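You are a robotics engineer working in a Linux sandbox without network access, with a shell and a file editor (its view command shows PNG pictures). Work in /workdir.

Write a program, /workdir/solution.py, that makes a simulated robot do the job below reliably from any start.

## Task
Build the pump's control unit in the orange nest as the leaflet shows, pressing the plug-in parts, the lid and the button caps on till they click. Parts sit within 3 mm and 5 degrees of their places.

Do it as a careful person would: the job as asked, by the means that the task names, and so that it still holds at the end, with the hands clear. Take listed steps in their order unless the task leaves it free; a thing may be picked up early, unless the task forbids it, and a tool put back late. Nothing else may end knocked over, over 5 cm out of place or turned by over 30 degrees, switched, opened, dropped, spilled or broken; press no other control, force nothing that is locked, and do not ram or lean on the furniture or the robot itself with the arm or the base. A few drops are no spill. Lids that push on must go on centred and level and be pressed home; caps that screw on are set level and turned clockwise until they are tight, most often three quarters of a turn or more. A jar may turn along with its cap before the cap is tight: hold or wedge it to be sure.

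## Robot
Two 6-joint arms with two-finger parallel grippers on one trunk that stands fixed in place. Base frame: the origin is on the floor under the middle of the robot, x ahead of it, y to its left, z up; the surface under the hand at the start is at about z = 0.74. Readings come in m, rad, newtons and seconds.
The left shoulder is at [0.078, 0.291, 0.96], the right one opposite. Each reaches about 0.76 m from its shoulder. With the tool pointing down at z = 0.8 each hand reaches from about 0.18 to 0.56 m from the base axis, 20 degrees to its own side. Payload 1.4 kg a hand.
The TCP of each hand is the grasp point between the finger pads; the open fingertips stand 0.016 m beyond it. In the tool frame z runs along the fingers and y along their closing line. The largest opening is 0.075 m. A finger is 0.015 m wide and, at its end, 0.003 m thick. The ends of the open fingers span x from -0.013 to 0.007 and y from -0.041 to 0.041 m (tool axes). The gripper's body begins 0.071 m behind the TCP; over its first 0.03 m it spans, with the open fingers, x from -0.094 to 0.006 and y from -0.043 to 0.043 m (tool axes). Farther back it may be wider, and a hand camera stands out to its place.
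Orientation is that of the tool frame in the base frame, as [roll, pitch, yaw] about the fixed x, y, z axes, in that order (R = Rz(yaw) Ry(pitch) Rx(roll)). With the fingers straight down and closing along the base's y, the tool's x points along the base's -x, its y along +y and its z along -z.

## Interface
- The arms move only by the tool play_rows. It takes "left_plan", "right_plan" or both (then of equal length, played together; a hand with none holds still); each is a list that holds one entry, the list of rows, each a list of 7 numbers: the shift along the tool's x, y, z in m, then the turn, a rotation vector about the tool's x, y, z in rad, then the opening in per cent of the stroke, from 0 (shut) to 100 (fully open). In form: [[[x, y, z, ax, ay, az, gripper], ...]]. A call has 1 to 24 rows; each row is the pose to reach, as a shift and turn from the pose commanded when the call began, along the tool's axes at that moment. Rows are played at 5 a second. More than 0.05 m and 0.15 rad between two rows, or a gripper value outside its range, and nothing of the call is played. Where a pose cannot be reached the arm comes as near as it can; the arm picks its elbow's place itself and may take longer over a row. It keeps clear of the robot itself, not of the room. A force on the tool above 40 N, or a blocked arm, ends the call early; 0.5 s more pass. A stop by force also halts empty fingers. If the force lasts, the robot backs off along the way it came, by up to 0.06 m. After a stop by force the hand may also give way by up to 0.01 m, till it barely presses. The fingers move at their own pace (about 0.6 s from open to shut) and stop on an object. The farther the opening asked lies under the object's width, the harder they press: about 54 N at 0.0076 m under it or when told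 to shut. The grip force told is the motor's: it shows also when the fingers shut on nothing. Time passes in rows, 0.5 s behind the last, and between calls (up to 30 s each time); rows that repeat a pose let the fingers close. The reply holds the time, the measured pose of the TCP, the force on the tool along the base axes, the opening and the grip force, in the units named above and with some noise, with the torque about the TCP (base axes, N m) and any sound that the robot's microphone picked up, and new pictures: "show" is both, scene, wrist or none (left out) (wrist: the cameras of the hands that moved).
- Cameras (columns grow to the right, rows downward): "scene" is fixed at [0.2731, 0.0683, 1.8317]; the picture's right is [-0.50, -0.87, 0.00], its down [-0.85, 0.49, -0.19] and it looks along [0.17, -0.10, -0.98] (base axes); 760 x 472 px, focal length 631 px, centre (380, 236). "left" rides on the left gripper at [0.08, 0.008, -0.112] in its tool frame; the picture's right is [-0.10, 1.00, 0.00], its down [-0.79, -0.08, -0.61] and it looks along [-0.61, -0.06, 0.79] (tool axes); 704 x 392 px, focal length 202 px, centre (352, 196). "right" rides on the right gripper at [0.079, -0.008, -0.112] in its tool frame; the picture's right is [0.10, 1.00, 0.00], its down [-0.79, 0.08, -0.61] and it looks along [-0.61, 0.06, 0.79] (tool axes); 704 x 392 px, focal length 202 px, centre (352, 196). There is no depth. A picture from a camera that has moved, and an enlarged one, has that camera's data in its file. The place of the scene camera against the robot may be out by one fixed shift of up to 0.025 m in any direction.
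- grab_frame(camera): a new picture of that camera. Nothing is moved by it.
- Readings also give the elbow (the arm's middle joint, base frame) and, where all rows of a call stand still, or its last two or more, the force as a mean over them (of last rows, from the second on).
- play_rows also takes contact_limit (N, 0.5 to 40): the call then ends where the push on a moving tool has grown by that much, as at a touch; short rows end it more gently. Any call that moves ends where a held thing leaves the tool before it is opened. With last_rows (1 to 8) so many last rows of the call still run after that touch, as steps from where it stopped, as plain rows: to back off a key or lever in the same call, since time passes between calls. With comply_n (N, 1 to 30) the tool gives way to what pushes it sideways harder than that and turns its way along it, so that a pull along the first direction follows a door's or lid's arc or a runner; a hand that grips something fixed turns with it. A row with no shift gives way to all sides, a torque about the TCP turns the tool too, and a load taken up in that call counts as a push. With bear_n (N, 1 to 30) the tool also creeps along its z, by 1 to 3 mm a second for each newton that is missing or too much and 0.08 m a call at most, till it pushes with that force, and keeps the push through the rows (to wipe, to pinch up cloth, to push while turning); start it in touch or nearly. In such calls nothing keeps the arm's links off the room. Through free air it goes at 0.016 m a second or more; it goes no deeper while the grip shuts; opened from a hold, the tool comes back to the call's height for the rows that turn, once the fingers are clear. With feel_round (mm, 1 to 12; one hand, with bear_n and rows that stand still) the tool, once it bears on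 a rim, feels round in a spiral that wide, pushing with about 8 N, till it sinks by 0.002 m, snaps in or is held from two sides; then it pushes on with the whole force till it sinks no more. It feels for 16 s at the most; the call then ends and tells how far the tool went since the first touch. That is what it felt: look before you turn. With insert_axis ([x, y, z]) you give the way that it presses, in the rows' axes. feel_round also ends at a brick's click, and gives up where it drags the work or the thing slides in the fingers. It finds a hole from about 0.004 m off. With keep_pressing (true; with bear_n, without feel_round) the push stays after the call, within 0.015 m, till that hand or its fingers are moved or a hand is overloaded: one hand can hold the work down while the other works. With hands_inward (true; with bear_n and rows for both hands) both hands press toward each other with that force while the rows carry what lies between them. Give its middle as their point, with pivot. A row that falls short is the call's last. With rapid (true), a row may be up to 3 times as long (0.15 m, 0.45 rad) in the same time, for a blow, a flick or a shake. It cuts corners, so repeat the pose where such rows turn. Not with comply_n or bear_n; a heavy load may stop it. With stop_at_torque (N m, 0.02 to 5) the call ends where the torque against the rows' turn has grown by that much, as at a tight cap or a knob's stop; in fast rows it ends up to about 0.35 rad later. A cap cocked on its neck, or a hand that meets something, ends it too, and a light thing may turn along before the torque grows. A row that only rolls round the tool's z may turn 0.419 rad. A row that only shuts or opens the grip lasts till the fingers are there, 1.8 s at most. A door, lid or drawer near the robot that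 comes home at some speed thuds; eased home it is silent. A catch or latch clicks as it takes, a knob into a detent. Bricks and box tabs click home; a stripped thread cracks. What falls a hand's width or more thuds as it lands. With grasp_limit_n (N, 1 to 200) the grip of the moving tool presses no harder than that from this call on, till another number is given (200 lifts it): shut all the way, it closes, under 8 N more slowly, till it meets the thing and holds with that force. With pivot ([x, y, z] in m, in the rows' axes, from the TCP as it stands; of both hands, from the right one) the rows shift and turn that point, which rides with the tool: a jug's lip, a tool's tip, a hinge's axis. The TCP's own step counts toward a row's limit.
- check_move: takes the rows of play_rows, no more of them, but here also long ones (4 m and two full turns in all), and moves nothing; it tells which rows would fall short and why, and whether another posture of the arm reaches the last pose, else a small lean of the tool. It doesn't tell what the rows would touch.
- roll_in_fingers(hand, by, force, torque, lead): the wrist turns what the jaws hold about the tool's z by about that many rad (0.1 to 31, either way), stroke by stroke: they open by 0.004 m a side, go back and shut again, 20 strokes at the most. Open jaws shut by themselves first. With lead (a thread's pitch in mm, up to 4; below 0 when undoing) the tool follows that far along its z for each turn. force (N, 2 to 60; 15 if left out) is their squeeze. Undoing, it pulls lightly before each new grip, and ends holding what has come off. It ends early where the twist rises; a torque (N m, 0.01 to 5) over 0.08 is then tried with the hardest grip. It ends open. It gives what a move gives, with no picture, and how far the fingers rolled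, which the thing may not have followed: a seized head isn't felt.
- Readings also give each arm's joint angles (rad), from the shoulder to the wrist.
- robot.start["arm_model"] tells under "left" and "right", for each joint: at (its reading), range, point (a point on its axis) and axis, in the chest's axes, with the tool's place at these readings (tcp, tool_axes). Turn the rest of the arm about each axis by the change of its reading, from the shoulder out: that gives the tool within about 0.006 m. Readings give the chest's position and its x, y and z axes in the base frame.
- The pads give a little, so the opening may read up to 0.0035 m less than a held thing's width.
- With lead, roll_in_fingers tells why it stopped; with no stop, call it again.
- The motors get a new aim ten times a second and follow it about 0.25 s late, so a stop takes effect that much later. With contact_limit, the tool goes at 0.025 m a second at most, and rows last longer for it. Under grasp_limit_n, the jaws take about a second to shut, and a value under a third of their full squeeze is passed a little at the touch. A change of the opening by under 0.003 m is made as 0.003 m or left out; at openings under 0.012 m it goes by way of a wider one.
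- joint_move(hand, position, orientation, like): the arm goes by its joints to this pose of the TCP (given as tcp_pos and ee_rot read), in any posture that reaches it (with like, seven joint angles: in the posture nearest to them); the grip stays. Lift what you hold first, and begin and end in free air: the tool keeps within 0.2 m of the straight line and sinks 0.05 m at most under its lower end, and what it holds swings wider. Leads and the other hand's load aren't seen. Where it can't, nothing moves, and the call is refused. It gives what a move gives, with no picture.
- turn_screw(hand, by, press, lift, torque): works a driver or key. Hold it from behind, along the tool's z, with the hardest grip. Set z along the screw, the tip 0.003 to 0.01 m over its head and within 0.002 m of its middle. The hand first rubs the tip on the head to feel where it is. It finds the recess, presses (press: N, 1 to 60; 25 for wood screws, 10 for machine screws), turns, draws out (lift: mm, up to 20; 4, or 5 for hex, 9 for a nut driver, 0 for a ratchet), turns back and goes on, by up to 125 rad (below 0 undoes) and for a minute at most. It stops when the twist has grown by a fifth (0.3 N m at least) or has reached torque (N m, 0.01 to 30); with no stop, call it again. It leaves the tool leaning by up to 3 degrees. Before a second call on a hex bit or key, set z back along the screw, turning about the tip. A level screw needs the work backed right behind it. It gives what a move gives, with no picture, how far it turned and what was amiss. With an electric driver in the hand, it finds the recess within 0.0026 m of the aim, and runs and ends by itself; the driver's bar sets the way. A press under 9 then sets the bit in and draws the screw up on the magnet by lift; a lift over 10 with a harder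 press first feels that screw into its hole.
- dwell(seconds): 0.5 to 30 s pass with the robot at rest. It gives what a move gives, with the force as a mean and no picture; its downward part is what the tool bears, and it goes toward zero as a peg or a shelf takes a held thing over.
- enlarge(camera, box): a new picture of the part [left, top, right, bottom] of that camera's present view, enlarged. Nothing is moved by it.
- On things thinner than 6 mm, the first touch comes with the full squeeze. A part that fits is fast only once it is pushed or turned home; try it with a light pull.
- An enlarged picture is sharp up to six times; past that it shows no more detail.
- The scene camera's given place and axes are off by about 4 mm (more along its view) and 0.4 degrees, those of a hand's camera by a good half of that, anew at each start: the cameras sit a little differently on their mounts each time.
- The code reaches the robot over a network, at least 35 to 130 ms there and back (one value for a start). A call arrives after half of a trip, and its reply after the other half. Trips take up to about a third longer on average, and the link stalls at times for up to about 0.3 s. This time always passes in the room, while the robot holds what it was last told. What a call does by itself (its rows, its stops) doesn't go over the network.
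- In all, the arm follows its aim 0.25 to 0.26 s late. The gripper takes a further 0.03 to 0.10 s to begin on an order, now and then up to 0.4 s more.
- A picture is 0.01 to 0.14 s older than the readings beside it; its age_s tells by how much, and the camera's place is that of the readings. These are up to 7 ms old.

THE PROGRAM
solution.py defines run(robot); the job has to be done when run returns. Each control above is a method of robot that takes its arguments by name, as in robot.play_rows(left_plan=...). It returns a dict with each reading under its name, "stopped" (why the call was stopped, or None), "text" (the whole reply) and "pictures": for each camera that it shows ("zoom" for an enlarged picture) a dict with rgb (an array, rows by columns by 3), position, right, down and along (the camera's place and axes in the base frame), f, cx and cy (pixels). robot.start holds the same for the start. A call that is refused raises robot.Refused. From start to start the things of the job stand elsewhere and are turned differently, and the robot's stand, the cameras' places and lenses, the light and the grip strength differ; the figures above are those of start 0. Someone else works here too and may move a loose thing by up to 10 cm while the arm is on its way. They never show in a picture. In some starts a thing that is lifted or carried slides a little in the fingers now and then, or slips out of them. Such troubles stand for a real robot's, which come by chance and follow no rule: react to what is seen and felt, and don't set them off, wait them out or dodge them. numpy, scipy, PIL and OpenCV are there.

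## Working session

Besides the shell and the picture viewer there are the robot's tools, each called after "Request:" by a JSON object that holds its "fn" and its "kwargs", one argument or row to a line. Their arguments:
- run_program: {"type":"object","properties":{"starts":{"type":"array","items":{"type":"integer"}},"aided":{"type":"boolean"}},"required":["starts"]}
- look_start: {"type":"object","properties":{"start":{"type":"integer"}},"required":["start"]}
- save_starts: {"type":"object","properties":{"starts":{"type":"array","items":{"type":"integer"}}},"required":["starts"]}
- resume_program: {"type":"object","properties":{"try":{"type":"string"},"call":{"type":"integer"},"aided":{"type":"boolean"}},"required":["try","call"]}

Start 0 reads:
clock: 0.0
left_tcp_pos: [0.2906, 0.1636, 1.0263]
left_ee_rot: [-3.133, 0.0, 3.138]
left_contact_force: [0.3, 1.4, -0.9]
left_wrist_torque: [0.01, 0.06, -0.03]
left_gripper_width: 0.075
left_gripper_force: 0.1
left_joint angles: [0.457, 0.141, 0.0, 1.491, 1.506, 1.562, 0.454]
left_elbow: [0.111, 0.2751, 1.2211]
right_tcp_pos: [0.2839, -0.4299, 1.0064]
right_ee_rot: [-3.133, -0.005, 3.138]
right_contact_force: [-0.7, -0.1, -0.4]
right_wrist_torque: [-0.05, 0.0, 0.02]
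right_gripper_width: 0.075
right_gripper_force: 0.0
right_joint angles: [-0.447, 0.101, 0.0, 1.614, 1.426, 1.581, -0.443]
right_elbow: [0.102, -0.3201, 1.223]
chest position: [-0.0, -0.0001, 0.9599]
chest axes: [[1.0, -0.0002, 0.0], [0.0002, 1.0, 0.0], [0.0, 0.0, 1.0]]
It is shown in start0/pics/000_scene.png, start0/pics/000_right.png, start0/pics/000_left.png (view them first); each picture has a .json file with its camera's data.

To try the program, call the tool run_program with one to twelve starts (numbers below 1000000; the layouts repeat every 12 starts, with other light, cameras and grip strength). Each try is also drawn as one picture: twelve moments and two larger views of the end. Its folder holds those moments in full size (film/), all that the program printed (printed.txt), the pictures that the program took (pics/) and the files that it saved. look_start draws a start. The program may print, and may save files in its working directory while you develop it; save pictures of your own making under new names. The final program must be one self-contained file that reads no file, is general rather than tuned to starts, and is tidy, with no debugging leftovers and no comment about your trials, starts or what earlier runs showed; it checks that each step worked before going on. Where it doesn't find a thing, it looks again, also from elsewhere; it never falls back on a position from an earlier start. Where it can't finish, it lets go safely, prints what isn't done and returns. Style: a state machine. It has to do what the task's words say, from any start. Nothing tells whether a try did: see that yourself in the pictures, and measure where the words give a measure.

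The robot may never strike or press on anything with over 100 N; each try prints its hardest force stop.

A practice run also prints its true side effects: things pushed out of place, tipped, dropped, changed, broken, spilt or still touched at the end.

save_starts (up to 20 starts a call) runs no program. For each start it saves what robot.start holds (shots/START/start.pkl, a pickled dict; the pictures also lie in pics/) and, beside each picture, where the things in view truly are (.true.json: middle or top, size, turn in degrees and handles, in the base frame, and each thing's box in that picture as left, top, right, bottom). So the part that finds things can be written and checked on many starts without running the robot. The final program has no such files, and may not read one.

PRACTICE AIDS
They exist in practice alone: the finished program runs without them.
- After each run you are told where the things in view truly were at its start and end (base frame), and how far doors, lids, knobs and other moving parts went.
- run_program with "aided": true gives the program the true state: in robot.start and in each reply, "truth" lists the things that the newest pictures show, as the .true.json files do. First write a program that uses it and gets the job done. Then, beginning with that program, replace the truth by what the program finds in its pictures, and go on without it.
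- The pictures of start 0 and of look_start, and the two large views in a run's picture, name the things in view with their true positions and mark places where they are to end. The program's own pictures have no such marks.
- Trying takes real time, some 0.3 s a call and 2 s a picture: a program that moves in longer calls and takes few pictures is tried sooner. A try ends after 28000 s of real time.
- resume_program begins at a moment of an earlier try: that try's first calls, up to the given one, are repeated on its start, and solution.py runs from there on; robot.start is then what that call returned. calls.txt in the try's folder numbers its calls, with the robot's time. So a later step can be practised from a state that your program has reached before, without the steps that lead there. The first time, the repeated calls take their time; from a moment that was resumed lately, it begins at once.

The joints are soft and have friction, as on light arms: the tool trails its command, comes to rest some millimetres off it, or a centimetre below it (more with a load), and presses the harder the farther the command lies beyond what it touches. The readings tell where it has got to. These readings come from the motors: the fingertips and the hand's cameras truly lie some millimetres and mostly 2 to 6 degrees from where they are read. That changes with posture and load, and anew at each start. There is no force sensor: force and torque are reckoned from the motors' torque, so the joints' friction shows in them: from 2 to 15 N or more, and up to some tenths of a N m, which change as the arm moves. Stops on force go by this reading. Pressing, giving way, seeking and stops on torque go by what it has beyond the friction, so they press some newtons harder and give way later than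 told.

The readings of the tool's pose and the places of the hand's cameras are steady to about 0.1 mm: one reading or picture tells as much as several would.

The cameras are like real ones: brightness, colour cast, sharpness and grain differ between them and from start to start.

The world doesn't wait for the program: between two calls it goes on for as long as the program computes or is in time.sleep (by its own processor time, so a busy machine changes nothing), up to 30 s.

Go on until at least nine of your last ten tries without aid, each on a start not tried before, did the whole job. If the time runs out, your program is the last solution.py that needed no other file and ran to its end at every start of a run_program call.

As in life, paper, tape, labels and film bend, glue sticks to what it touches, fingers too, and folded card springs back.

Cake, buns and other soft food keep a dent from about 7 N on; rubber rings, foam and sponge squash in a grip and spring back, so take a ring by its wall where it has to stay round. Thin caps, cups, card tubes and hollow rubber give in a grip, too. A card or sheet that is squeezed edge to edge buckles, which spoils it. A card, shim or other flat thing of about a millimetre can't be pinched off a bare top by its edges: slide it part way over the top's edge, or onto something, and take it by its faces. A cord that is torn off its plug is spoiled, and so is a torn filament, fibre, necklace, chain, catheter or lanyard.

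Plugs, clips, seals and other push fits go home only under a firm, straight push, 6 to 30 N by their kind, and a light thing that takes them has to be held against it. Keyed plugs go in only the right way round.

```bash
cd /workdir; ls -laR . | head -50; cat start0/pics/*.json; nproc; free -g; python3 -V; pip list 2>/dev/null
```

```text
.:
total 16
drwxr-xr-x  4 agent agent 4096 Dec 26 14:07 .
drwxr-xr-x 22 root  root  4096 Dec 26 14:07 ..
drwxr-xr-x  2 agent agent 4096 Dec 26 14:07 pics
drwxr-xr-x  3 agent agent 4096 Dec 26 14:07 start0

./pics:
total 8
drwxr-xr-x 2 agent agent 4096 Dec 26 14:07 .
drwxr-xr-x 4 agent agent 4096 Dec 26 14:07 ..

./start0:
total 12
drwxr-xr-x 3 agent agent 4096 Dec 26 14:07 .
drwxr-xr-x 4 agent agent 4096 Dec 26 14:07 ..
drwxr-xr-x 2 agent agent 4096 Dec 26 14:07 pics

./start0/pics:
total 1272
drwxr-xr-x 2 agent agent   4096 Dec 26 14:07 .
drwxr-xr-x 3 agent agent   4096 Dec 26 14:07 ..
-rw-r--r-- 1 agent agent    199 Jan  1  1970 000_left.json
-rw-r--r-- 1 agent agent 371961 Jan  1  1970 000_left.png
-rw-r--r-- 1 agent agent    197 Jan  1  1970 000_right.json
-rw-r--r-- 1 agent agent 405262 Jan  1  1970 000_right.png
-rw-r--r-- 1 agent agent    198 Jan  1  1970 000_scene.json
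-rw-r--r-- 1 agent agent 501469 Jan  1  1970 000_scene.png
{"position": [0.2107, 0.1726, 1.1388], "right": [0.0991, 0.995, -0.0097], "down": [0.7874, -0.0724, 0.6122], "along": [0.6084, -0.0683, -0.7906], "f": 202.4, "cx": 352.0, "cy": 196.0, "age_s": 0.048}{"position": [0.2053, -0.4368, 1.12], "right": [-0.0959, 0.9954, -0.0085], "down": [0.7912, 0.0814, 0.6062], "along": [0.604, 0.0514, -0.7954], "f": 202.4, "cx": 352.0, "cy": 196.0, "age_s": 0.019}{"position": [0.2731, 0.0683, 1.8317], "right": [-0.498, -0.8672, 0.0], "down": [-0.8511, 0.4888, -0.1917], "along": [0.1662, -0.0955, -0.9815], "f": 631.2, "cx": 380.0, "cy": 236.0, "age_s": 0.053}2
               total        used        free      shared  buff/cache   available
Mem:               3           0           3           0           0           3
Swap:              0           0           0
Python 3.13.15
```

View /workdir/start0/pics/000_scene.png

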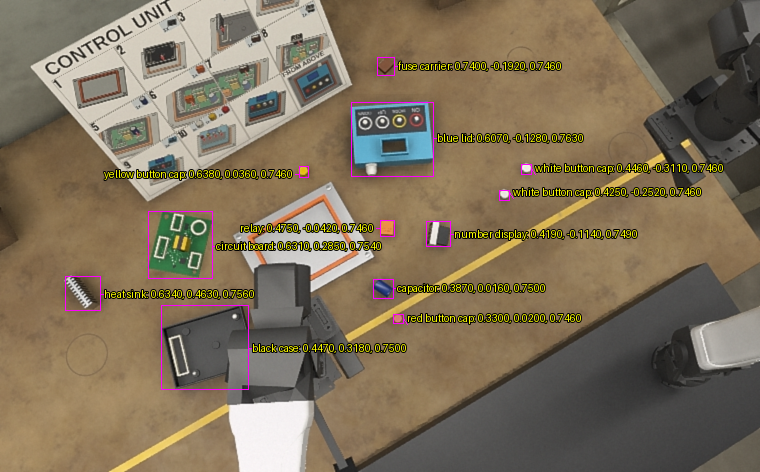

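View /workdir/start0/pics/000_right.png

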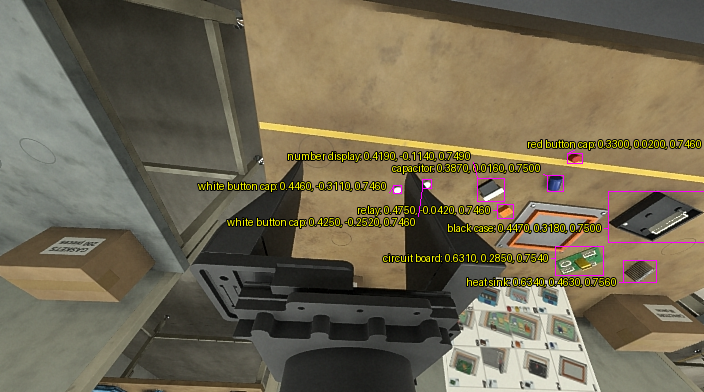

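View /workdir/start0/pics/000_left.png

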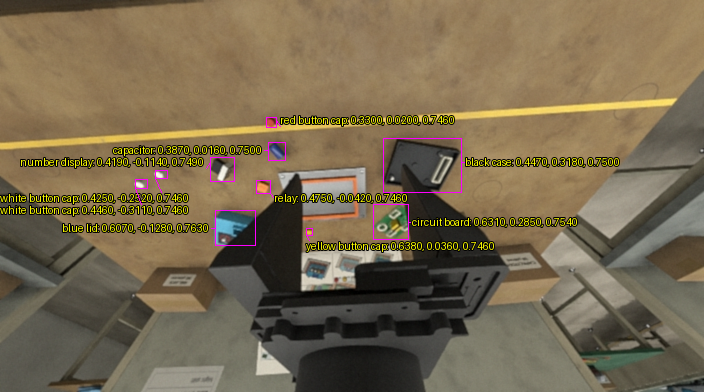

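Request:
{"fn": "save_starts", "kwargs": {
  "starts": [0,1,2,3,4,5,6,7,8,9,10,11]
}}

```text
shots/0: start.pkl, pics/000_scene.true.json, pics/000_right.true.json, pics/000_left.true.json
shots/1: start.pkl, pics/000_scene.true.json, pics/000_right.true.json, pics/000_left.true.json
shots/2: start.pkl, pics/000_scene.true.json, pics/000_right.true.json, pics/000_left.true.json
shots/3: start.pkl, pics/000_scene.true.json, pics/000_right.true.json, pics/000_left.true.json
shots/4: start.pkl, pics/000_scene.true.json, pics/000_right.true.json, pics/000_left.true.json
shots/5: start.pkl, pics/000_scene.true.json, pics/000_right.true.json, pics/000_left.true.json
shots/6: start.pkl, pics/000_scene.true.json, pics/000_right.true.json, pics/000_left.true.json
shots/7: start.pkl, pics/000_scene.true.json, pics/000_right.true.json, pics/000_left.true.json
shots/8: start.pkl, pics/000_scene.true.json, pics/000_right.true.json, pics/000_left.true.json
shots/9: start.pkl, pics/000_scene.true.json, pics/000_right.true.json, pics/000_left.true.json
shots/10: start.pkl, pics/000_scene.true.json, pics/000_right.true.json, pics/000_left.true.json
shots/11: start.pkl, pics/000_scene.true.json, pics/000_right.true.json, pics/000_left.true.json
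```

```bash
cd /workdir; ls -R shots/0; cat shots/0/pics/000_scene.true.json; echo; python3 -c "
import pickle
d=pickle.load(open('shots/0/start.pkl','rb'))
for k,v in d.items():
    if k=='pictures':
        for c,p in v.items(): print(c,{a:(b.shape if hasattr(b,'shape') and a=='rgb' else b) for a,b in p.items()})
    else: print(k,repr(v))
"
```

```text
shots/0:
pics
start.pkl

shots/0/pics:
000_left.json
000_left.png
000_left.true.json
000_right.json
000_right.png
000_right.true.json
000_scene.json
000_scene.png
000_scene.true.json
{"time_s": 0.0, "things": [{"name": "black case", "centre": [0.447, 0.318, 0.75], "size": [0.136, 0.104, 0.02], "yaw": -103.0, "tilt": 0, "foot_top_z": [0.74, 0.76], "box": [161, 305, 248, 389]}, {"name": "heat sink", "centre": [0.634, 0.463, 0.756], "size": [0.014, 0.06, 0.032], "yaw": 100.0, "tilt": 0, "foot_top_z": [0.74, 0.772], "box": [65, 276, 100, 310]}, {"name": "circuit board", "centre": [0.631, 0.285, 0.754], "size": [0.103, 0.09, 0.028], "yaw": -40.0, "tilt": 0, "foot_top_z": [0.74, 0.767], "box": [148, 211, 212, 278]}, {"name": "capacitor", "centre": [0.387, 0.016, 0.75], "size": [0.02, 0.02, 0.03], "yaw": -155.0, "tilt": 90, "foot_top_z": [0.74, 0.76], "box": [373, 279, 393, 298]}, {"name": "relay", "centre": [0.475, -0.042, 0.746], "size": [0.022, 0.013, 0.024], "yaw": -124.0, "tilt": 90, "foot_top_z": [0.74, 0.753], "box": [380, 220, 394, 236]}, {"name": "fuse carrier", "centre": [0.74, -0.192, 0.746], "size": [0.024, 0.012, 0.019], "yaw": 107.0, "tilt": 90, "foot_top_z": [0.74, 0.752], "box": [377, 57, 394, 75]}, {"name": "number display", "centre": [0.419, -0.114, 0.749], "size": [0.04, 0.022, 0.034], "yaw": 140.0, "tilt": 77, "foot_top_z": [0.735, 0.764], "box": [426, 221, 450, 246]}, {"name": "blue lid", "centre": [0.607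, -0.128, 0.763], "size": [0.136, 0.122, 0.046], "yaw": 64.0, "tilt": 0, "foot_top_z": [0.74, 0.786], "box": [351, 102, 433, 176]}, {"name": "red button cap", "centre": [0.33, 0.02, 0.746], "size": [0.016, 0.016, 0.012], "yaw": -21.0, "tilt": 0, "foot_top_z": [0.74, 0.752], "box": [393, 314, 403, 323]}, {"name": "yellow button cap", "centre": [0.638, 0.036, 0.746], "size": [0.016, 0.016, 0.012], "yaw": 165.0, "tilt": 0, "foot_top_z": [0.74, 0.752], "box": [299, 166, 308, 177]}, {"name": "white button cap", "centre": [0.425, -0.252, 0.746], "size": [0.016, 0.016, 0.012], "yaw": -120.0, "tilt": 0, "foot_top_z": [0.74, 0.752], "box": [499, 190, 509, 200]}, {"name": "white button cap", "centre": [0.446, -0.311, 0.746], "size": [0.016, 0.016, 0.012], "yaw": -106.0, "tilt": 0, "foot_top_z": [0.74, 0.752], "box": [521, 164, 531, 174]}]}
stopped None
text 'clock: 0.0\nleft_tcp_pos: [0.2906, 0.1636, 1.0263]\nleft_ee_rot: [-3.133, 0.0, 3.138]\nleft_contact_force: [0.3, 1.4, -0.9]\nleft_wrist_torque: [0.01, 0.06, -0.03]\nleft_gripper_width: 0.075\nleft_gripper_force: 0.1\nleft_joint angles: [0.457, 0.141, 0.0, 1.491, 1.506, 1.562, 0.454]\nleft_elbow: [0.111, 0.2751, 1.2211]\nright_tcp_pos: [0.2839, -0.4299, 1.0064]\nright_ee_rot: [-3.133, -0.005, 3.138]\nright_contact_force: [-0.7, -0.1, -0.4]\nright_wrist_torque: [-0.05, 0.0, 0.02]\nright_gripper_width: 0.075\nright_gripper_force: 0.0\nright_joint angles: [-0.447, 0.101, 0.0, 1.614, 1.426, 1.581, -0.443]\nright_elbow: [0.102, -0.3201, 1.223]\nchest position: [-0.0, -0.0001, 0.9599]\nchest axes: [[1.0, -0.0002, 0.0], [0.0002, 1.0, 0.0], [0.0, 0.0, 1.0]]'
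clock 0.0
left_tcp_pos [0.2906, 0.1636, 1.0263]
left_ee_rot [-3.133, 0.0, 3.138]
left_contact_force [0.3, 1.4, -0.9]
left_wrist_torque [0.01, 0.06, -0.03]
left_gripper_width 0.075
left_gripper_force 0.1
left_joint angles [0.457, 0.141, 0.0, 1.491, 1.506, 1.562, 0.454]
left_elbow [0.111, 0.2751, 1.2211]
right_tcp_pos [0.2839, -0.4299, 1.0064]
right_ee_rot [-3.133, -0.005, 3.138]
right_contact_force [-0.7, -0.1, -0.4]
right_wrist_torque [-0.05, 0.0, 0.02]
right_gripper_width 0.075
right_gripper_force 0.0
right_joint angles [-0.447, 0.101, 0.0, 1.614, 1.426, 1.581, -0.443]
right_elbow [0.102, -0.3201, 1.223]
chest position [-0.0, -0.0001, 0.9599]
chest axes [[1.0, -0.0002, 0.0], [0.0002, 1.0, 0.0], [0.0, 0.0, 1.0]]
scene {'position': array([0.2731, 0.0683, 1.8317]), 'right': array([-0.498 , -0.8672,  0.    ]), 'down': array([-0.8511,  0.4888, -0.1917]), 'along': array([ 0.1662, -0.0955, -0.9815]), 'f': 631.2, 'cx': 380.0, 'cy': 236.0, 'age_s': 0.053, 'rgb': (472, 760, 3)}
right {'position': array([ 0.2053, -0.4368,  1.12  ]), 'right': array([-0.0959,  0.9954, -0.0085]), 'down': array([0.7912, 0.0814, 0.6062]), 'along': array([ 0.604 ,  0.0514, -0.7954]), 'f': 202.4, 'cx': 352.0, 'cy': 196.0, 'age_s': 0.019, 'rgb': (392, 704, 3)}
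left {'position': array([0.2107, 0.1726, 1.1388]), 'right': array([ 0.0991,  0.995 , -0.0097]), 'down': array([ 0.7874, -0.0724,  0.6122]), 'along': array([ 0.6084, -0.0683, -0.7906]), 'f': 202.4, 'cx': 352.0, 'cy': 196.0, 'age_s': 0.048, 'rgb': (392, 704, 3)}
arm_model {'left': {'at': [0.45675, 0.14102, 0.0, 1.49034, 1.50535, 1.56259, 0.45413], 'range': [[-2.58309, 3.01942], [-1.53589, 2.05949], [0.0, 0.0], [0.03491, 3.05433], [-1.53589, 1.53589], [0.03491, 3.10669], [-2.05949, 2.05949]], 'point': [[0.06, 0.3, -0.0409], [0.0779, 0.2912, 0.0], [0.0779, 0.2912, 0.0], [0.1112, 0.2748, 0.2614], [0.334, 0.1653, 0.3065], [0.3697, 0.1478, 0.2327], [0.3343, 0.1648, 0.1972]], 'axis': [[0.0, 0.0, -1.0], [0.4411, 0.8975, 0.0], [0.0, 0.0, 0.0], [0.4411, 0.8975, 0.0], [0.4411, 0.8975, 0.0], [0.8974, -0.4411, 0.005], [-0.0008, 0.0095, 1.0]], 'slides': [False, False, False, False, False, False, False], 'tcp': [0.2904, 0.1637, 0.0661], 'tool_axes': [[-1.0, 0.0027, -0.0009], [0.0027, 1.0, -0.0095], [0.0008, -0.0095, -1.0]]}, 'right': {'at': [-0.44611, 0.10123, 0.0, 1.61478, 1.42646, 1.58127, -0.44331], 'range': [[-2.58309, 3.01942], [-1.53589, 2.05949], [0.0, 0.0], [0.03491, 3.05433], [-1.53589, 1.53589], [0.03491, 3.10669], [-2.05949, 2.05949]], 'point': [[0.06, -0.3, -0.0409], [0.0781, -0.3086, 0.0], [0.0781, -0.3086, 0.0], [0.1021, -0.3201, 0.2627], [0.3286, -0.4285, 0.2866], [0.3642, -0.4455, 0.2125], [0.3284, -0.4288, 0.1773]], 'axis': [[0.0, 0.0, 1.0], [0.4315, 0.9021, 0.0], [0.0, 0.0, 0.0], [0.4315, 0.9021, 0.0], [0.4315, 0.9021, 0.0], [-0.9021, 0.4315, 0.0008], [-0.0052, -0.0091, -0.9999]], 'slides': [False, False, False, False, False, False, False], 'tcp': [0.2837, -0.4298, 0.0465], 'tool_axes': [[-1.0, 0.0028, 0.0052], [0.0028, 1.0, -0.0092], [-0.0052, -0.0091, -0.9999]]}}
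```

```bash
cd /workdir; mkdir -p v; python3 -c "
from PIL import Image
for j in range(3):
    W=Image.new('RGB',(1520,944))
    for i in range(4):
        W.paste(Image.open(f'shots/{j*4+i}/pics/000_scene.png'),((i%2)*760,(i//2)*472))
    W.save(f'v/m{j}.png')
"
```

```text
(no output)
```

View /workdir/v/m0.png

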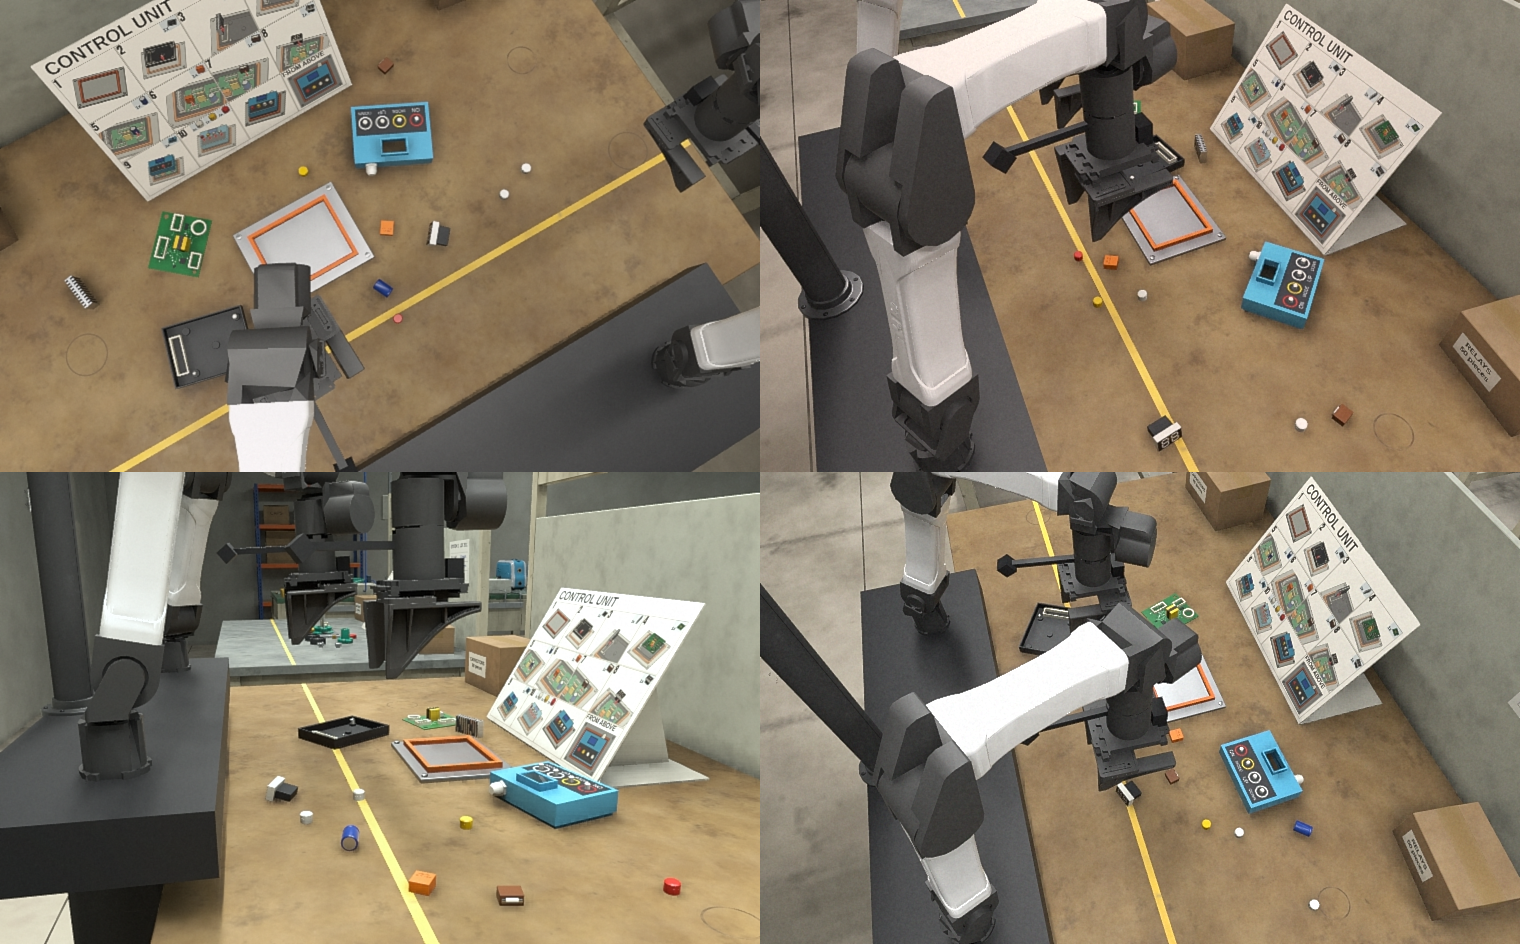

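View /workdir/v/m1.png

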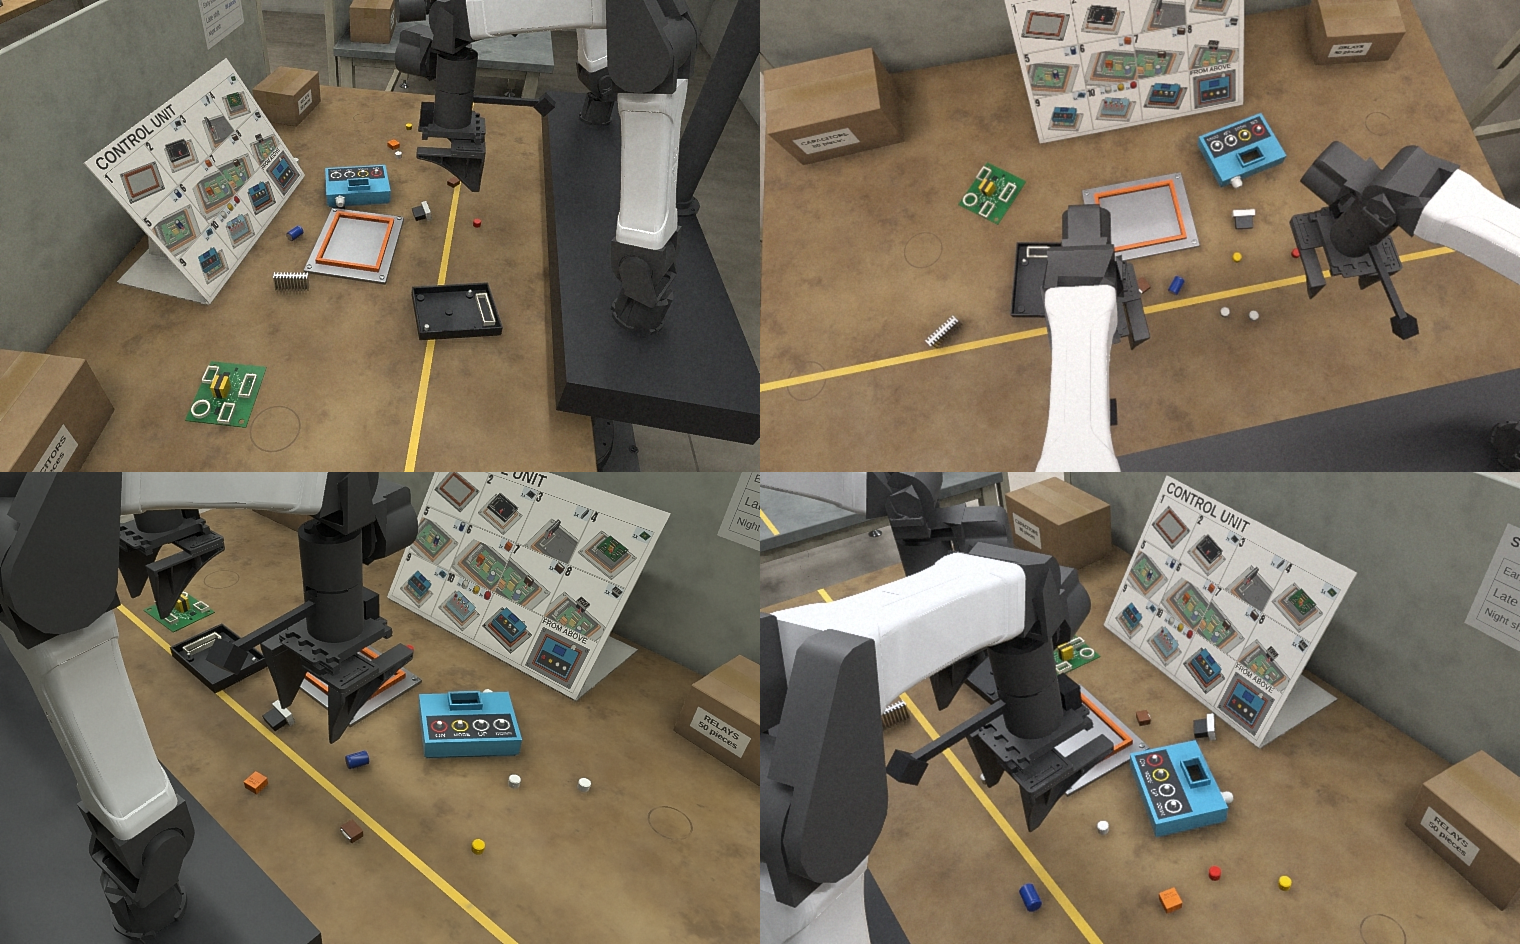

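View /workdir/v/m2.png

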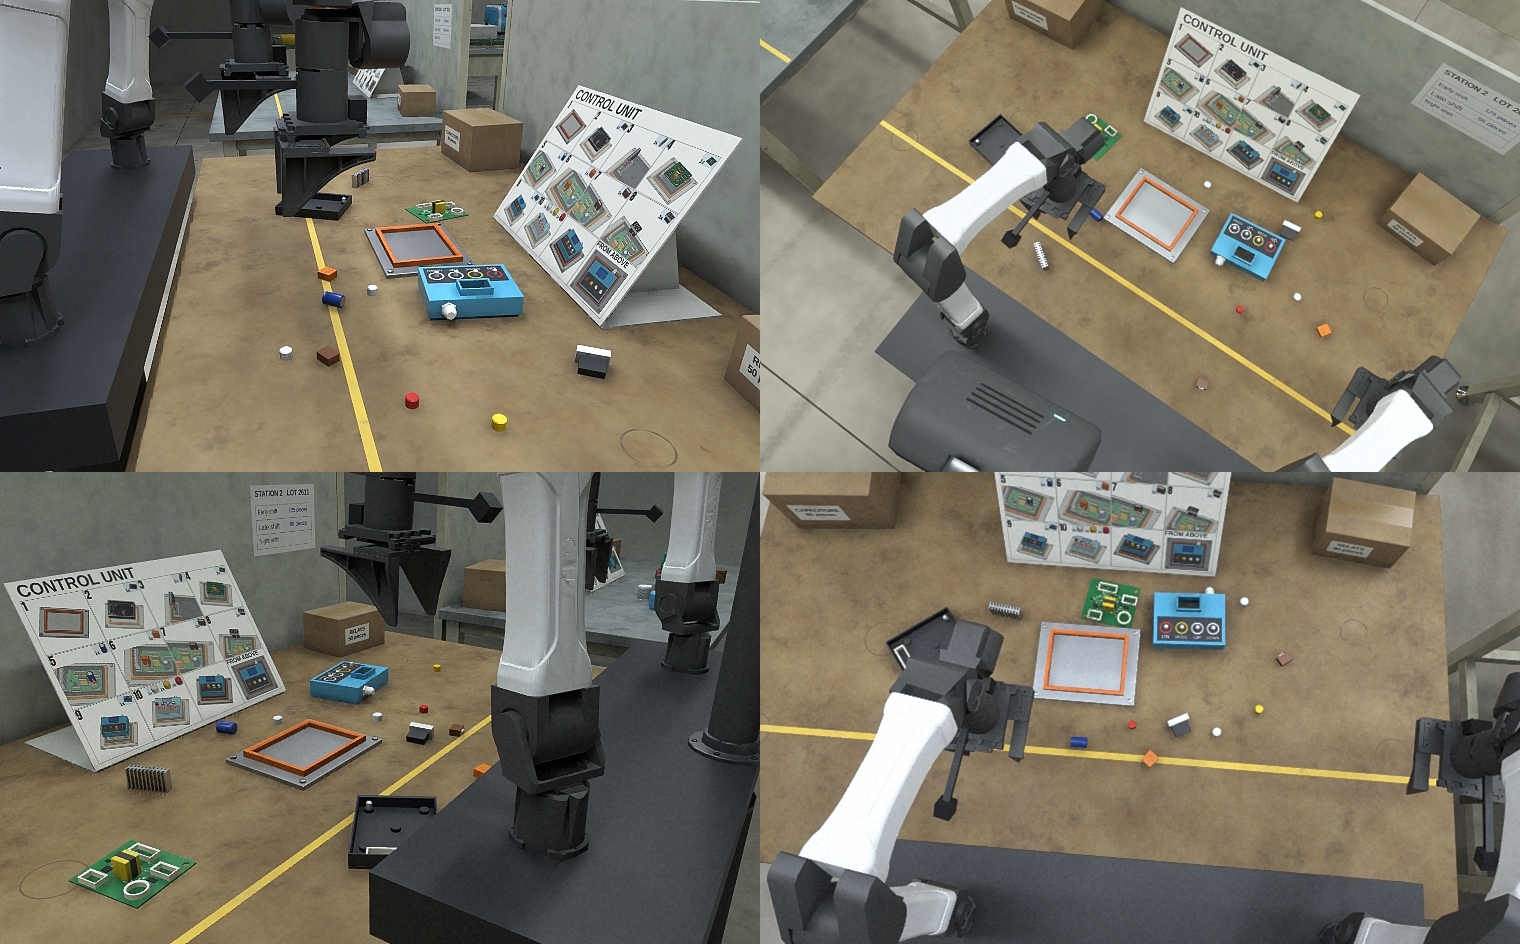

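```bash
cd /workdir; cat > solution.py <<'E'
import numpy as np
from PIL import Image
def run(robot):
    import json
    print(json.dumps(robot.start.get('truth'),indent=0)[:3000])
    boxes=[[350,0,700,230],[400,20,530,110],[480,30,610,120],[540,40,670,130],[390,50,520,140],[450,70,580,160],[510,100,640,190],[380,80,510,170],[470,140,600,230]]
    for i,b in enumerate(boxes):
        r=robot.enlarge(camera='scene',box=b)
        p=r['pictures']['zoom']
        print(r['text'],r['clock'] if 'clock' in r else None,list(r.keys()),{k:v for k,v in p.items() if k!='rgb'},p['rgb'].shape)
E
python3 - <<'E'
import json,glob
for s in range(12):
    T={}
    for c in ['scene','left','right']:
        for t in json.load(open(f'/workdir/shots/{s}/pics/000_{c}.true.json'))['things']:
            T[(t['name'],tuple(t['centre']))]=t
    print('==',s)
    for k,t in sorted(T.items()):
        print('  ',t['name'],t['centre'],t['yaw'],t['tilt'],t['foot_top_z'], t['size'] if s<2 else '')
E
```

```text
== 0
   black case [0.447, 0.318, 0.75] -103.0 0 [0.74, 0.76] [0.136, 0.104, 0.02]
   blue lid [0.607, -0.128, 0.763] 64.0 0 [0.74, 0.786] [0.136, 0.122, 0.046]
   capacitor [0.387, 0.016, 0.75] -155.0 90 [0.74, 0.76] [0.02, 0.02, 0.03]
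   circuit board [0.631, 0.285, 0.754] -40.0 0 [0.74, 0.767] [0.103, 0.09, 0.028]
   fuse carrier [0.74, -0.192, 0.746] 107.0 90 [0.74, 0.752] [0.024, 0.012, 0.019]
   heat sink [0.634, 0.463, 0.756] 100.0 0 [0.74, 0.772] [0.014, 0.06, 0.032]
   number display [0.419, -0.114, 0.749] 140.0 77 [0.735, 0.764] [0.04, 0.022, 0.034]
   red button cap [0.33, 0.02, 0.746] -21.0 0 [0.74, 0.752] [0.016, 0.016, 0.012]
   relay [0.475, -0.042, 0.746] -124.0 90 [0.74, 0.753] [0.022, 0.013, 0.024]
   white button cap [0.425, -0.252, 0.746] -120.0 0 [0.74, 0.752] [0.016, 0.016, 0.012]
   white button cap [0.446, -0.311, 0.746] -106.0 0 [0.74, 0.752] [0.016, 0.016, 0.012]
   yellow button cap [0.638, 0.036, 0.746] 165.0 0 [0.74, 0.752] [0.016, 0.016, 0.012]
== 1
   black case [0.549, 0.215, 0.75] -170.0 0 [0.74, 0.76] [0.136, 0.104, 0.02]
   blue lid [0.618, -0.184, 0.763] 42.0 0 [0.74, 0.786] [0.136, 0.122, 0.046]
   capacitor [0.382, 0.187, 0.75] -39.0 90 [0.74, 0.76] [0.02, 0.02, 0.03]
   circuit board [0.578, 0.409, 0.754] -115.0 0 [0.74, 0.767] [0.103, 0.09, 0.028]
   fuse carrier [0.574, -0.42, 0.746] -159.0 90 [0.74, 0.752] [0.024, 0.012, 0.019]
   heat sink [0.674, 0.196, 0.756] -16.0 0 [0.74, 0.772] [0.014, 0.06, 0.032]
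   number display [0.329, -0.338, 0.749] 9.0 77 [0.735, 0.764] [0.04, 0.022, 0.034]
   red button cap [0.332, 0.022, 0.746] -146.0 0 [0.74, 0.752] [0.016, 0.016, 0.012]
   relay [0.38, -0.017, 0.746] -121.0 90 [0.74, 0.753] [0.022, 0.013, 0.024]
   white button cap [0.401, -0.106, 0.746] -23.0 0 [0.74, 0.752] [0.016, 0.016, 0.012]
   white button cap [0.511, -0.408, 0.746] -164.0 0 [0.74, 0.752] [0.016, 0.016, 0.012]
   yellow button cap [0.327, -0.088, 0.746] 179.0 0 [0.74, 0.752] [0.016, 0.016, 0.012]
== 2
   black case [0.371, 0.178, 0.75] 32.0 0 [0.74, 0.76] 
   blue lid [0.584, -0.218, 0.763] 105.0 0 [0.74, 0.786] 
   capacitor [0.306, -0.282, 0.75] 76.0 90 [0.74, 0.76] 
   circuit board [0.568, 0.247, 0.754] -165.0 0 [0.74, 0.767] 
   fuse carrier [0.439, -0.438, 0.746] -12.0 90 [0.74, 0.752] 
   heat sink [0.604, 0.142, 0.756] 25.0 0 [0.74, 0.772] 
   number display [0.239, -0.108, 0.749] -114.0 77 [0.735, 0.764] 
   red button cap [0.607, -0.456, 0.746] -14.0 0 [0.74, 0.752] 
   relay [0.361, -0.397, 0.746] 145.0 90 [0.74, 0.753] 
   white button cap [0.262, -0.201, 0.746] -171.0 0 [0.74, 0.752] 
   white button cap [0.342, -0.138, 0.746] 176.0 0 [0.74, 0.752] 
   yellow button cap [0.456, -0.261, 0.746] 115.0 0 [0.74, 0.752] 
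== 3
   black case [0.29, 0.307, 0.75] -119.0 0 [0.74, 0.76] 
   blue lid [0.608, -0.159, 0.763] -88.0 0 [0.74, 0.786] 
   capacitor [0.632, -0.285, 0.75] -42.0 90 [0.74, 0.76] 
   circuit board [0.569, 0.283, 0.754] 19.0 0 [0.74, 0.767] 
   fuse carrier [0.438, -0.117, 0.746] 101.0 90 [0.74, 0.752] 
   heat sink [0.477, 0.483, 0.756] 155.0 0 [0.74, 0.772] 
   number display [0.35, -0.125, 0.749] -70.0 77 [0.735, 0.764] 
   red button cap [0.405, 0.037, 0.746] -48.0 0 [0.74, 0.752] 
   relay [0.475, -0.034, 0.746] 90.0 90 [0.74, 0.753] 
   white button cap [0.518, -0.258, 0.746] 23.0 0 [0.74, 0.752] 
   white button cap [0.591, -0.411, 0.746] -83.0 0 [0.74, 0.752] 
   yellow button cap [0.467, -0.226, 0.746] -51.0 0 [0.74, 0.752] 
== 4
   black case [0.313, 0.242, 0.75] 16.0 0 [0.74, 0.76] 
   blue lid [0.558, -0.066, 0.763] 18.0 0 [0.74, 0.786] 
   capacitor [0.646, 0.102, 0.75] -117.0 90 [0.74, 0.76] 
   circuit board [0.629, 0.467, 0.754] 95.0 0 [0.74, 0.767] 
   fuse carrier [0.354, -0.149, 0.746] 55.0 90 [0.74, 0.752] 
   heat sink [0.606, 0.239, 0.756] 101.0 0 [0.74, 0.772] 
   number display [0.409, -0.018, 0.749] -68.0 77 [0.735, 0.764] 
   red button cap [0.292, -0.01, 0.746] 137.0 0 [0.74, 0.752] 
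   relay [0.518, -0.284, 0.746] 47.0 90 [0.74, 0.753] 
   white button cap [0.497, -0.239, 0.746] 20.0 0 [0.74, 0.752] 
   white button cap [0.735, -0.16, 0.746] 19.0 0 [0.74, 0.752] 
   yellow button cap [0.496, -0.384, 0.746] -41.0 0 [0.74, 0.752] 
== 5
   black case [0.485, 0.345, 0.75] 168.0 0 [0.74, 0.76] 
   blue lid [0.656, -0.073, 0.763] 102.0 0 [0.74, 0.786] 
   capacitor [0.425, 0.113, 0.75] -40.0 90 [0.74, 0.76] 
   circuit board [0.68, 0.417, 0.754] 141.0 0 [0.74, 0.767] 
   fuse carrier [0.439, 0.172, 0.746] -154.0 90 [0.74, 0.752] 
   heat sink [0.422, 0.526, 0.756] -145.0 0 [0.74, 0.772] 
   number display [0.525, -0.04, 0.749] 82.0 77 [0.735, 0.764] 
   red button cap [0.442, -0.119, 0.746] -63.0 0 [0.74, 0.752] 
   relay [0.445, 0.221, 0.746] 117.0 90 [0.74, 0.753] 
   white button cap [0.344, -0.01, 0.746] 46.0 0 [0.74, 0.752] 
   white button cap [0.361, 0.039, 0.746] -175.0 0 [0.74, 0.752] 
   yellow button cap [0.456, -0.009, 0.746] 18.0 0 [0.74, 0.752] 
== 6
   black case [0.389, 0.128, 0.75] -90.0 0 [0.74, 0.76] 
   blue lid [0.567, -0.269, 0.763] -41.0 0 [0.74, 0.786] 
   capacitor [0.4, -0.212, 0.75] 158.0 90 [0.74, 0.76] 
   circuit board [0.417, 0.311, 0.754] 92.0 0 [0.74, 0.767] 
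   fuse carrier [0.314, -0.298, 0.746] -95.0 90 [0.74, 0.752] 
   heat sink [0.636, 0.168, 0.756] -37.0 0 [0.74, 0.772] 
   number display [0.371, -0.062, 0.749] 85.0 77 [0.735, 0.764] 
   red button cap [0.639, -0.076, 0.746] 81.0 0 [0.74, 0.752] 
   relay [0.272, -0.147, 0.746] -78.0 90 [0.74, 0.753] 
   white button cap [0.533, -0.387, 0.746] -179.0 0 [0.74, 0.752] 
   white button cap [0.597, -0.456, 0.746] 150.0 0 [0.74, 0.752] 
   yellow button cap [0.413, -0.424, 0.746] -145.0 0 [0.74, 0.752] 
== 7
   black case [0.497, 0.311, 0.75] 96.0 0 [0.74, 0.76] 
   blue lid [0.579, -0.097, 0.763] -113.0 0 [0.74, 0.786] 
   capacitor [0.311, -0.112, 0.75] -100.0 90 [0.74, 0.76] 
   circuit board [0.624, 0.289, 0.754] 0.0 0 [0.74, 0.767] 
   fuse carrier [0.632, 0.062, 0.746] 67.0 90 [0.74, 0.752] 
   heat sink [0.301, 0.311, 0.756] 91.0 0 [0.74, 0.772] 
   number display [0.693, -0.021, 0.749] 49.0 77 [0.735, 0.764] 
   red button cap [0.522, -0.229, 0.746] -72.0 0 [0.74, 0.752] 
   relay [0.449, -0.224, 0.746] 165.0 90 [0.74, 0.753] 
   white button cap [0.365, 0.105, 0.746] 120.0 0 [0.74, 0.752] 
   white button cap [0.449, -0.078, 0.746] 34.0 0 [0.74, 0.752] 
   yellow button cap [0.583, -0.296, 0.746] -58.0 0 [0.74, 0.752] 
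== 8
   black case [0.412, 0.295, 0.75] -25.0 0 [0.74, 0.76] 
   blue lid [0.595, -0.152, 0.763] 173.0 0 [0.74, 0.786] 
   capacitor [0.397, -0.113, 0.75] 143.0 90 [0.74, 0.76] 
   circuit board [0.661, 0.224, 0.754] 15.0 0 [0.74, 0.767] 
   fuse carrier [0.371, -0.247, 0.746] 122.0 90 [0.74, 0.752] 
   heat sink [0.537, 0.438, 0.756] 140.0 0 [0.74, 0.772] 
   number display [0.69, -0.335, 0.749] 149.0 77 [0.735, 0.764] 
   red button cap [0.454, -0.352, 0.746] 93.0 0 [0.74, 0.752] 
   relay [0.399, -0.023, 0.746] 44.0 90 [0.74, 0.753] 
   white button cap [0.319, -0.23, 0.746] 63.0 0 [0.74, 0.752] 
   white button cap [0.46, -0.09, 0.746] -110.0 0 [0.74, 0.752] 
   yellow button cap [0.537, -0.407, 0.746] 90.0 0 [0.74, 0.752] 
== 9
   black case [0.457, 0.551, 0.75] 80.0 0 [0.74, 0.76] 
   blue lid [0.555, -0.068, 0.763] 95.0 0 [0.74, 0.786] 
   capacitor [0.438, 0.265, 0.75] -99.0 90 [0.74, 0.76] 
   circuit board [0.607, 0.391, 0.754] 83.0 0 [0.74, 0.767] 
   fuse carrier [0.252, -0.145, 0.746] -73.0 90 [0.74, 0.752] 
   heat sink [0.285, 0.307, 0.756] -34.0 0 [0.74, 0.772] 
   number display [0.656, -0.126, 0.749] 97.0 77 [0.735, 0.764] 
   red button cap [0.435, -0.127, 0.746] -32.0 0 [0.74, 0.752] 
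   relay [0.498, -0.304, 0.746] -123.0 90 [0.74, 0.753] 
   white button cap [0.53, -0.219, 0.746] -4.0 0 [0.74, 0.752] 
   white button cap [0.649, 0.092, 0.746] 85.0 0 [0.74, 0.752] 
   yellow button cap [0.73, -0.163, 0.746] -20.0 0 [0.74, 0.752] 
== 10
   black case [0.273, 0.223, 0.75] -58.0 0 [0.74, 0.76] 
   blue lid [0.628, -0.172, 0.763] 99.0 0 [0.74, 0.786] 
   capacitor [0.682, 0.116, 0.75] -162.0 90 [0.74, 0.76] 
   circuit board [0.477, 0.449, 0.754] -172.0 0 [0.74, 0.767] 
   fuse carrier [0.361, -0.1, 0.746] -77.0 90 [0.74, 0.752] 
   heat sink [0.625, 0.314, 0.756] 114.0 0 [0.74, 0.772] 
   number display [0.4, -0.042, 0.749] 8.0 77 [0.735, 0.764] 
   red button cap [0.457, -0.154, 0.746] -152.0 0 [0.74, 0.752] 
   relay [0.254, 0.014, 0.746] 167.0 90 [0.74, 0.753] 
   white button cap [0.504, -0.074, 0.746] 106.0 0 [0.74, 0.752] 
   white button cap [0.639, 0.036, 0.746] 42.0 0 [0.74, 0.752] 
   yellow button cap [0.557, -0.377, 0.746] 148.0 0 [0.74, 0.752] 
== 11
   black case [0.527, 0.455, 0.75] -52.0 0 [0.74, 0.76] 
   blue lid [0.626, -0.04, 0.763] -87.0 0 [0.74, 0.786] 
   capacitor [0.364, 0.148, 0.75] 91.0 90 [0.74, 0.76] 
   circuit board [0.65, 0.115, 0.754] -98.0 0 [0.74, 0.767] 
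   fuse carrier [0.559, -0.231, 0.746] 128.0 90 [0.74, 0.752] 
   heat sink [0.61, 0.317, 0.756] -8.0 0 [0.74, 0.772] 
   number display [0.411, -0.037, 0.749] 118.0 77 [0.735, 0.764] 
   red button cap [0.405, 0.052, 0.746] 90.0 0 [0.74, 0.752] 
   relay [0.343, 0.014, 0.746] 51.0 90 [0.74, 0.753] 
   white button cap [0.404, -0.107, 0.746] 97.0 0 [0.74, 0.752] 
   white button cap [0.672, -0.148, 0.746] 144.0 0 [0.74, 0.752] 
   yellow button cap [0.455, -0.185, 0.746] -147.0 0 [0.74, 0.752] 
```

Request:
{"fn": "run_program", "kwargs": {
  "starts": [6],
  "aided": true
}}

```text
start 6: the program ran to its end; ended at 1 s after 9 calls; force stops 0; side effects: none; picture: runs/002_start6/film.png
truly, at the start (base frame, m): black case middle [0.389, 0.128, 0.75], turned -90.0 degrees; heat sink middle [0.636, 0.168, 0.756], turned -37.0 degrees; circuit board middle [0.417, 0.311, 0.754], turned 92.0 degrees; capacitor middle [0.4, -0.212, 0.75], turned 158.0 degrees; relay middle [0.272, -0.147, 0.746], turned -78.0 degrees; fuse carrier middle [0.314, -0.298, 0.746], turned -95.0 degrees; number display middle [0.371, -0.062, 0.749], turned 85.0 degrees; blue lid middle [0.567, -0.269, 0.763], turned -41.0 degrees; red button cap middle [0.639, -0.076, 0.746], turned 81.0 degrees; yellow button cap middle [0.413, -0.424, 0.746], turned -145.0 degrees; white button cap middle [0.533, -0.387, 0.746], turned -179.0 degrees; white button cap middle [0.597, -0.456, 0.746], turned 150.0 degrees
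truly, at the end (base frame, m): black case middle [0.389, 0.128, 0.75], turned -90.0 degrees; heat sink middle [0.636, 0.168, 0.756], turned -37.0 degrees; circuit board middle [0.417, 0.311, 0.754], turned 92.0 degrees; capacitor middle [0.4, -0.212, 0.75], turned 158.0 degrees; relay middle [0.272, -0.147, 0.746], turned -78.0 degrees; fuse carrier middle [0.314, -0.298, 0.746], turned -95.0 degrees; number display middle [0.371, -0.062, 0.749], turned 85.0 degrees; blue lid middle [0.567, -0.269, 0.763], turned -41.0 degrees; red button cap middle [0.639, -0.076, 0.746], turned 81.0 degrees; yellow button cap middle [0.413, -0.424, 0.746], turned -145.0 degrees; white button cap middle [0.533, -0.387, 0.746], turned -179.0 degrees; white button cap middle [0.597, -0.456, 0.746], turned 150.0 degrees
, -0.4878, -0.7464]), 'along': array([ 0.5078,  0.5471, -0.6654]), 'f': 3400.5, 'cx': -485.3, 'cy': 1080.4, 'age_s': 0.085} (472, 760, 3)
5.24 times; it has an f, cx and cy of its own None ['stopped', 'text', '5.24 times; it has an f, cx and cy of its own', 'truth', 'pictures'] {'position': array([-0.0021, -0.6795,  1.4149]), 'right': array([ 0.733 , -0.6803,  0.    ]), 'down': array([-0.4527, -0.4878, -0.7464]), 'along': array([ 0.5078,  0.5471, -0.6654]), 'f': 3400.5, 'cx': -800.0, 'cy': 1027.9, 'age_s': 0.061} (472, 760, 3)
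5.24 times; it has an f, cx and cy of its own None ['stopped', 'text', '5.24 times; it has an f, cx and cy of its own', 'truth', 'pictures'] {'position': array([-0.0021, -0.6795,  1.4149]), 'right': array([ 0.733 , -0.6803,  0.    ]), 'down': array([-0.4527, -0.4878, -0.7464]), 'along': array([ 0.5078,  0.5471, -0.6654]), 'f': 3400.5, 'cx': -13.3, 'cy': 975.5, 'age_s': 0.095} (472, 760, 3)
5.24 times; it has an f, cx and cy of its own None ['stopped', 'text', '5.24 times; it has an f, cx and cy of its own', 'truth', 'pictures'] {'position': array([-0.0021, -0.6795,  1.4149]), 'right': array([ 0.733 , -0.6803,  0.    ]), 'down': array([-0.4527, -0.4878, -0.7464]), 'along': array([ 0.5078,  0.5471, -0.6654]), 'f': 3400.5, 'cx': -328.0, 'cy': 870.6, 'age_s': 0.061} (472, 760, 3)
5.24 times; it has an f, cx and cy of its own None ['stopped', 'text', '5.24 times; it has an f, cx and cy of its own', 'truth', 'pictures'] {'position': array([-0.0021, -0.6795,  1.4149]), 'right': array([ 0.733 , -0.6803,  0.    ]), 'down': array([-0.4527, -0.4878, -0.7464]), 'along': array([ 0.5078,  0.5471, -0.6654]), 'f': 3400.5, 'cx': -642.7, 'cy': 713.2, 'age_s': 0.048} (472, 760, 3)
5.24 times; it has an f, cx and cy of its own None ['stopped', 'text', '5.24 times; it has an f, cx and cy of its own', 'truth', 'pictures'] {'position': array([-0.0021, -0.6795,  1.4149]), 'right': array([ 0.733 , -0.6803,  0.    ]), 'down': array([-0.4527, -0.4878, -0.7464]), 'along': array([ 0.5078,  0.5471, -0.6654]), 'f': 3400.5, 'cx': 39.1, 'cy': 818.1, 'age_s': 0.081} (472, 760, 3)
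5.24 times; it has an f, cx and cy of its own None ['stopped', 'text', '5.24 times; it has an f, cx and cy of its own', 'truth', 'pictures'] {'position': array([-0.0021, -0.6795,  1.4149]), 'right': array([ 0.733 , -0.6803,  0.    ]), 'down': array([-0.4527, -0.4878, -0.7464]), 'along': array([ 0.5078,  0.5471, -0.6654]), 'f': 3400.5, 'cx': -432.9, 'cy': 503.5, 'age_s': 0.105} (472, 760, 3)
```

```bash
cd /workdir; ls -R runs/002_start6 | head -60; cat runs/002_start6/calls.txt; head -c 1500 runs/002_start6/printed.txt | tr '\n' ' '
```

```text
runs/002_start6:
calls.txt
film
film.png
pics
printed.txt
solution.py

runs/002_start6/film:
00_0s.png
01_0s.png
02_0s.png
03_0s.png
04_0s.png
05_0s.png
06_1s.png
07_1s.png
08_1s.png
09_1s.png
10_1s.png
11_1s.png

runs/002_start6/pics:
000_left.json
000_left.png
000_right.json
000_right.png
000_scene.json
000_scene.png
001_zoom.json
001_zoom.png
002_zoom.json
002_zoom.png
003_zoom.json
003_zoom.png
004_zoom.json
004_zoom.png
005_zoom.json
005_zoom.png
006_zoom.json
006_zoom.png
007_zoom.json
007_zoom.png
008_zoom.json
008_zoom.png
009_zoom.json
009_zoom.png
1 0.1 s enlarge
2 0.2 s enlarge
3 0.3 s enlarge
4 0.4 s enlarge
5 0.5 s enlarge
6 0.6 s enlarge
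7 0.7 s enlarge
8 0.8 s enlarge
9 0.9 s enlarge
[ { "name": "black case", "centre": [ 0.389, 0.128, 0.75 ], "size": [ 0.136, 0.104, 0.02 ], "yaw": -90.0, "tilt": 0, "foot_top_z": [ 0.74, 0.76 ] }, { "name": "heat sink", "centre": [ 0.636, 0.168, 0.756 ], "size": [ 0.014, 0.06, 0.032 ], "yaw": -37.0, "tilt": 0, "foot_top_z": [ 0.74, 0.772 ] }, { "name": "circuit board", "centre": [ 0.417, 0.311, 0.754 ], "size": [ 0.103, 0.09, 0.028 ], "yaw": 92.0, "tilt": 0, "foot_top_z": [ 0.74, 0.767 ] }, { "name": "capacitor", "centre": [ 0.4, -0.212, 0.75 ], "size": [ 0.02, 0.02, 0.03 ], "yaw": 158.0, "tilt": 90, "foot_top_z": [ 0.74, 0.76 ] }, { "name": "relay", "centre": [ 0.272, -0.147, 0.746 ], "size": [ 0.022, 0.013, 0.024 ], "yaw": -78.0, "tilt": 90, "foot_top_z": [ 0.74, 0.753 ] }, { "name": "fuse carrier", "centre": [ 0.314, -0.298, 0.746 ], "size": [ 0.024, 0.012, 0.019 ], "yaw": -95.0, "tilt": 90, "foot_top_z": [ 0.74, 0.752 ] }, { "name": "number display", "centre": [ 0.371, -0.062, 0.749 ], "size": [ 0.04, 0.022, 0.034 ], "yaw": 85.0, "tilt": 77, "foot_top_z": [ 0.735, 0.764 ] }, { "name": "blue lid", "centre": [ 0.567, -0.269, 0.763 ], "size": [ 0.136, 0.122, 0.046 ], "yaw": -41.0, "tilt": 0, "foot_top_z": [ 0.74, 0.786 ] }, { "name": "red button cap", "centre": [ 0.639, -0.076, 0.746 ], "size": [ 0.016, 0.016, 0.012 ], "yaw": 81.0, "tilt": 0, "foot_top_z": [ 0.74, 0.752 ] }, { "name": "yellow button cap", "centre": [ 0.413, -0.424, 0.746 ], "size": [ 0.016, 0.016, 0.012 ], "yaw": -145.0, "tilt": 0, "foot_top_z": [ 0.74, 0
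```

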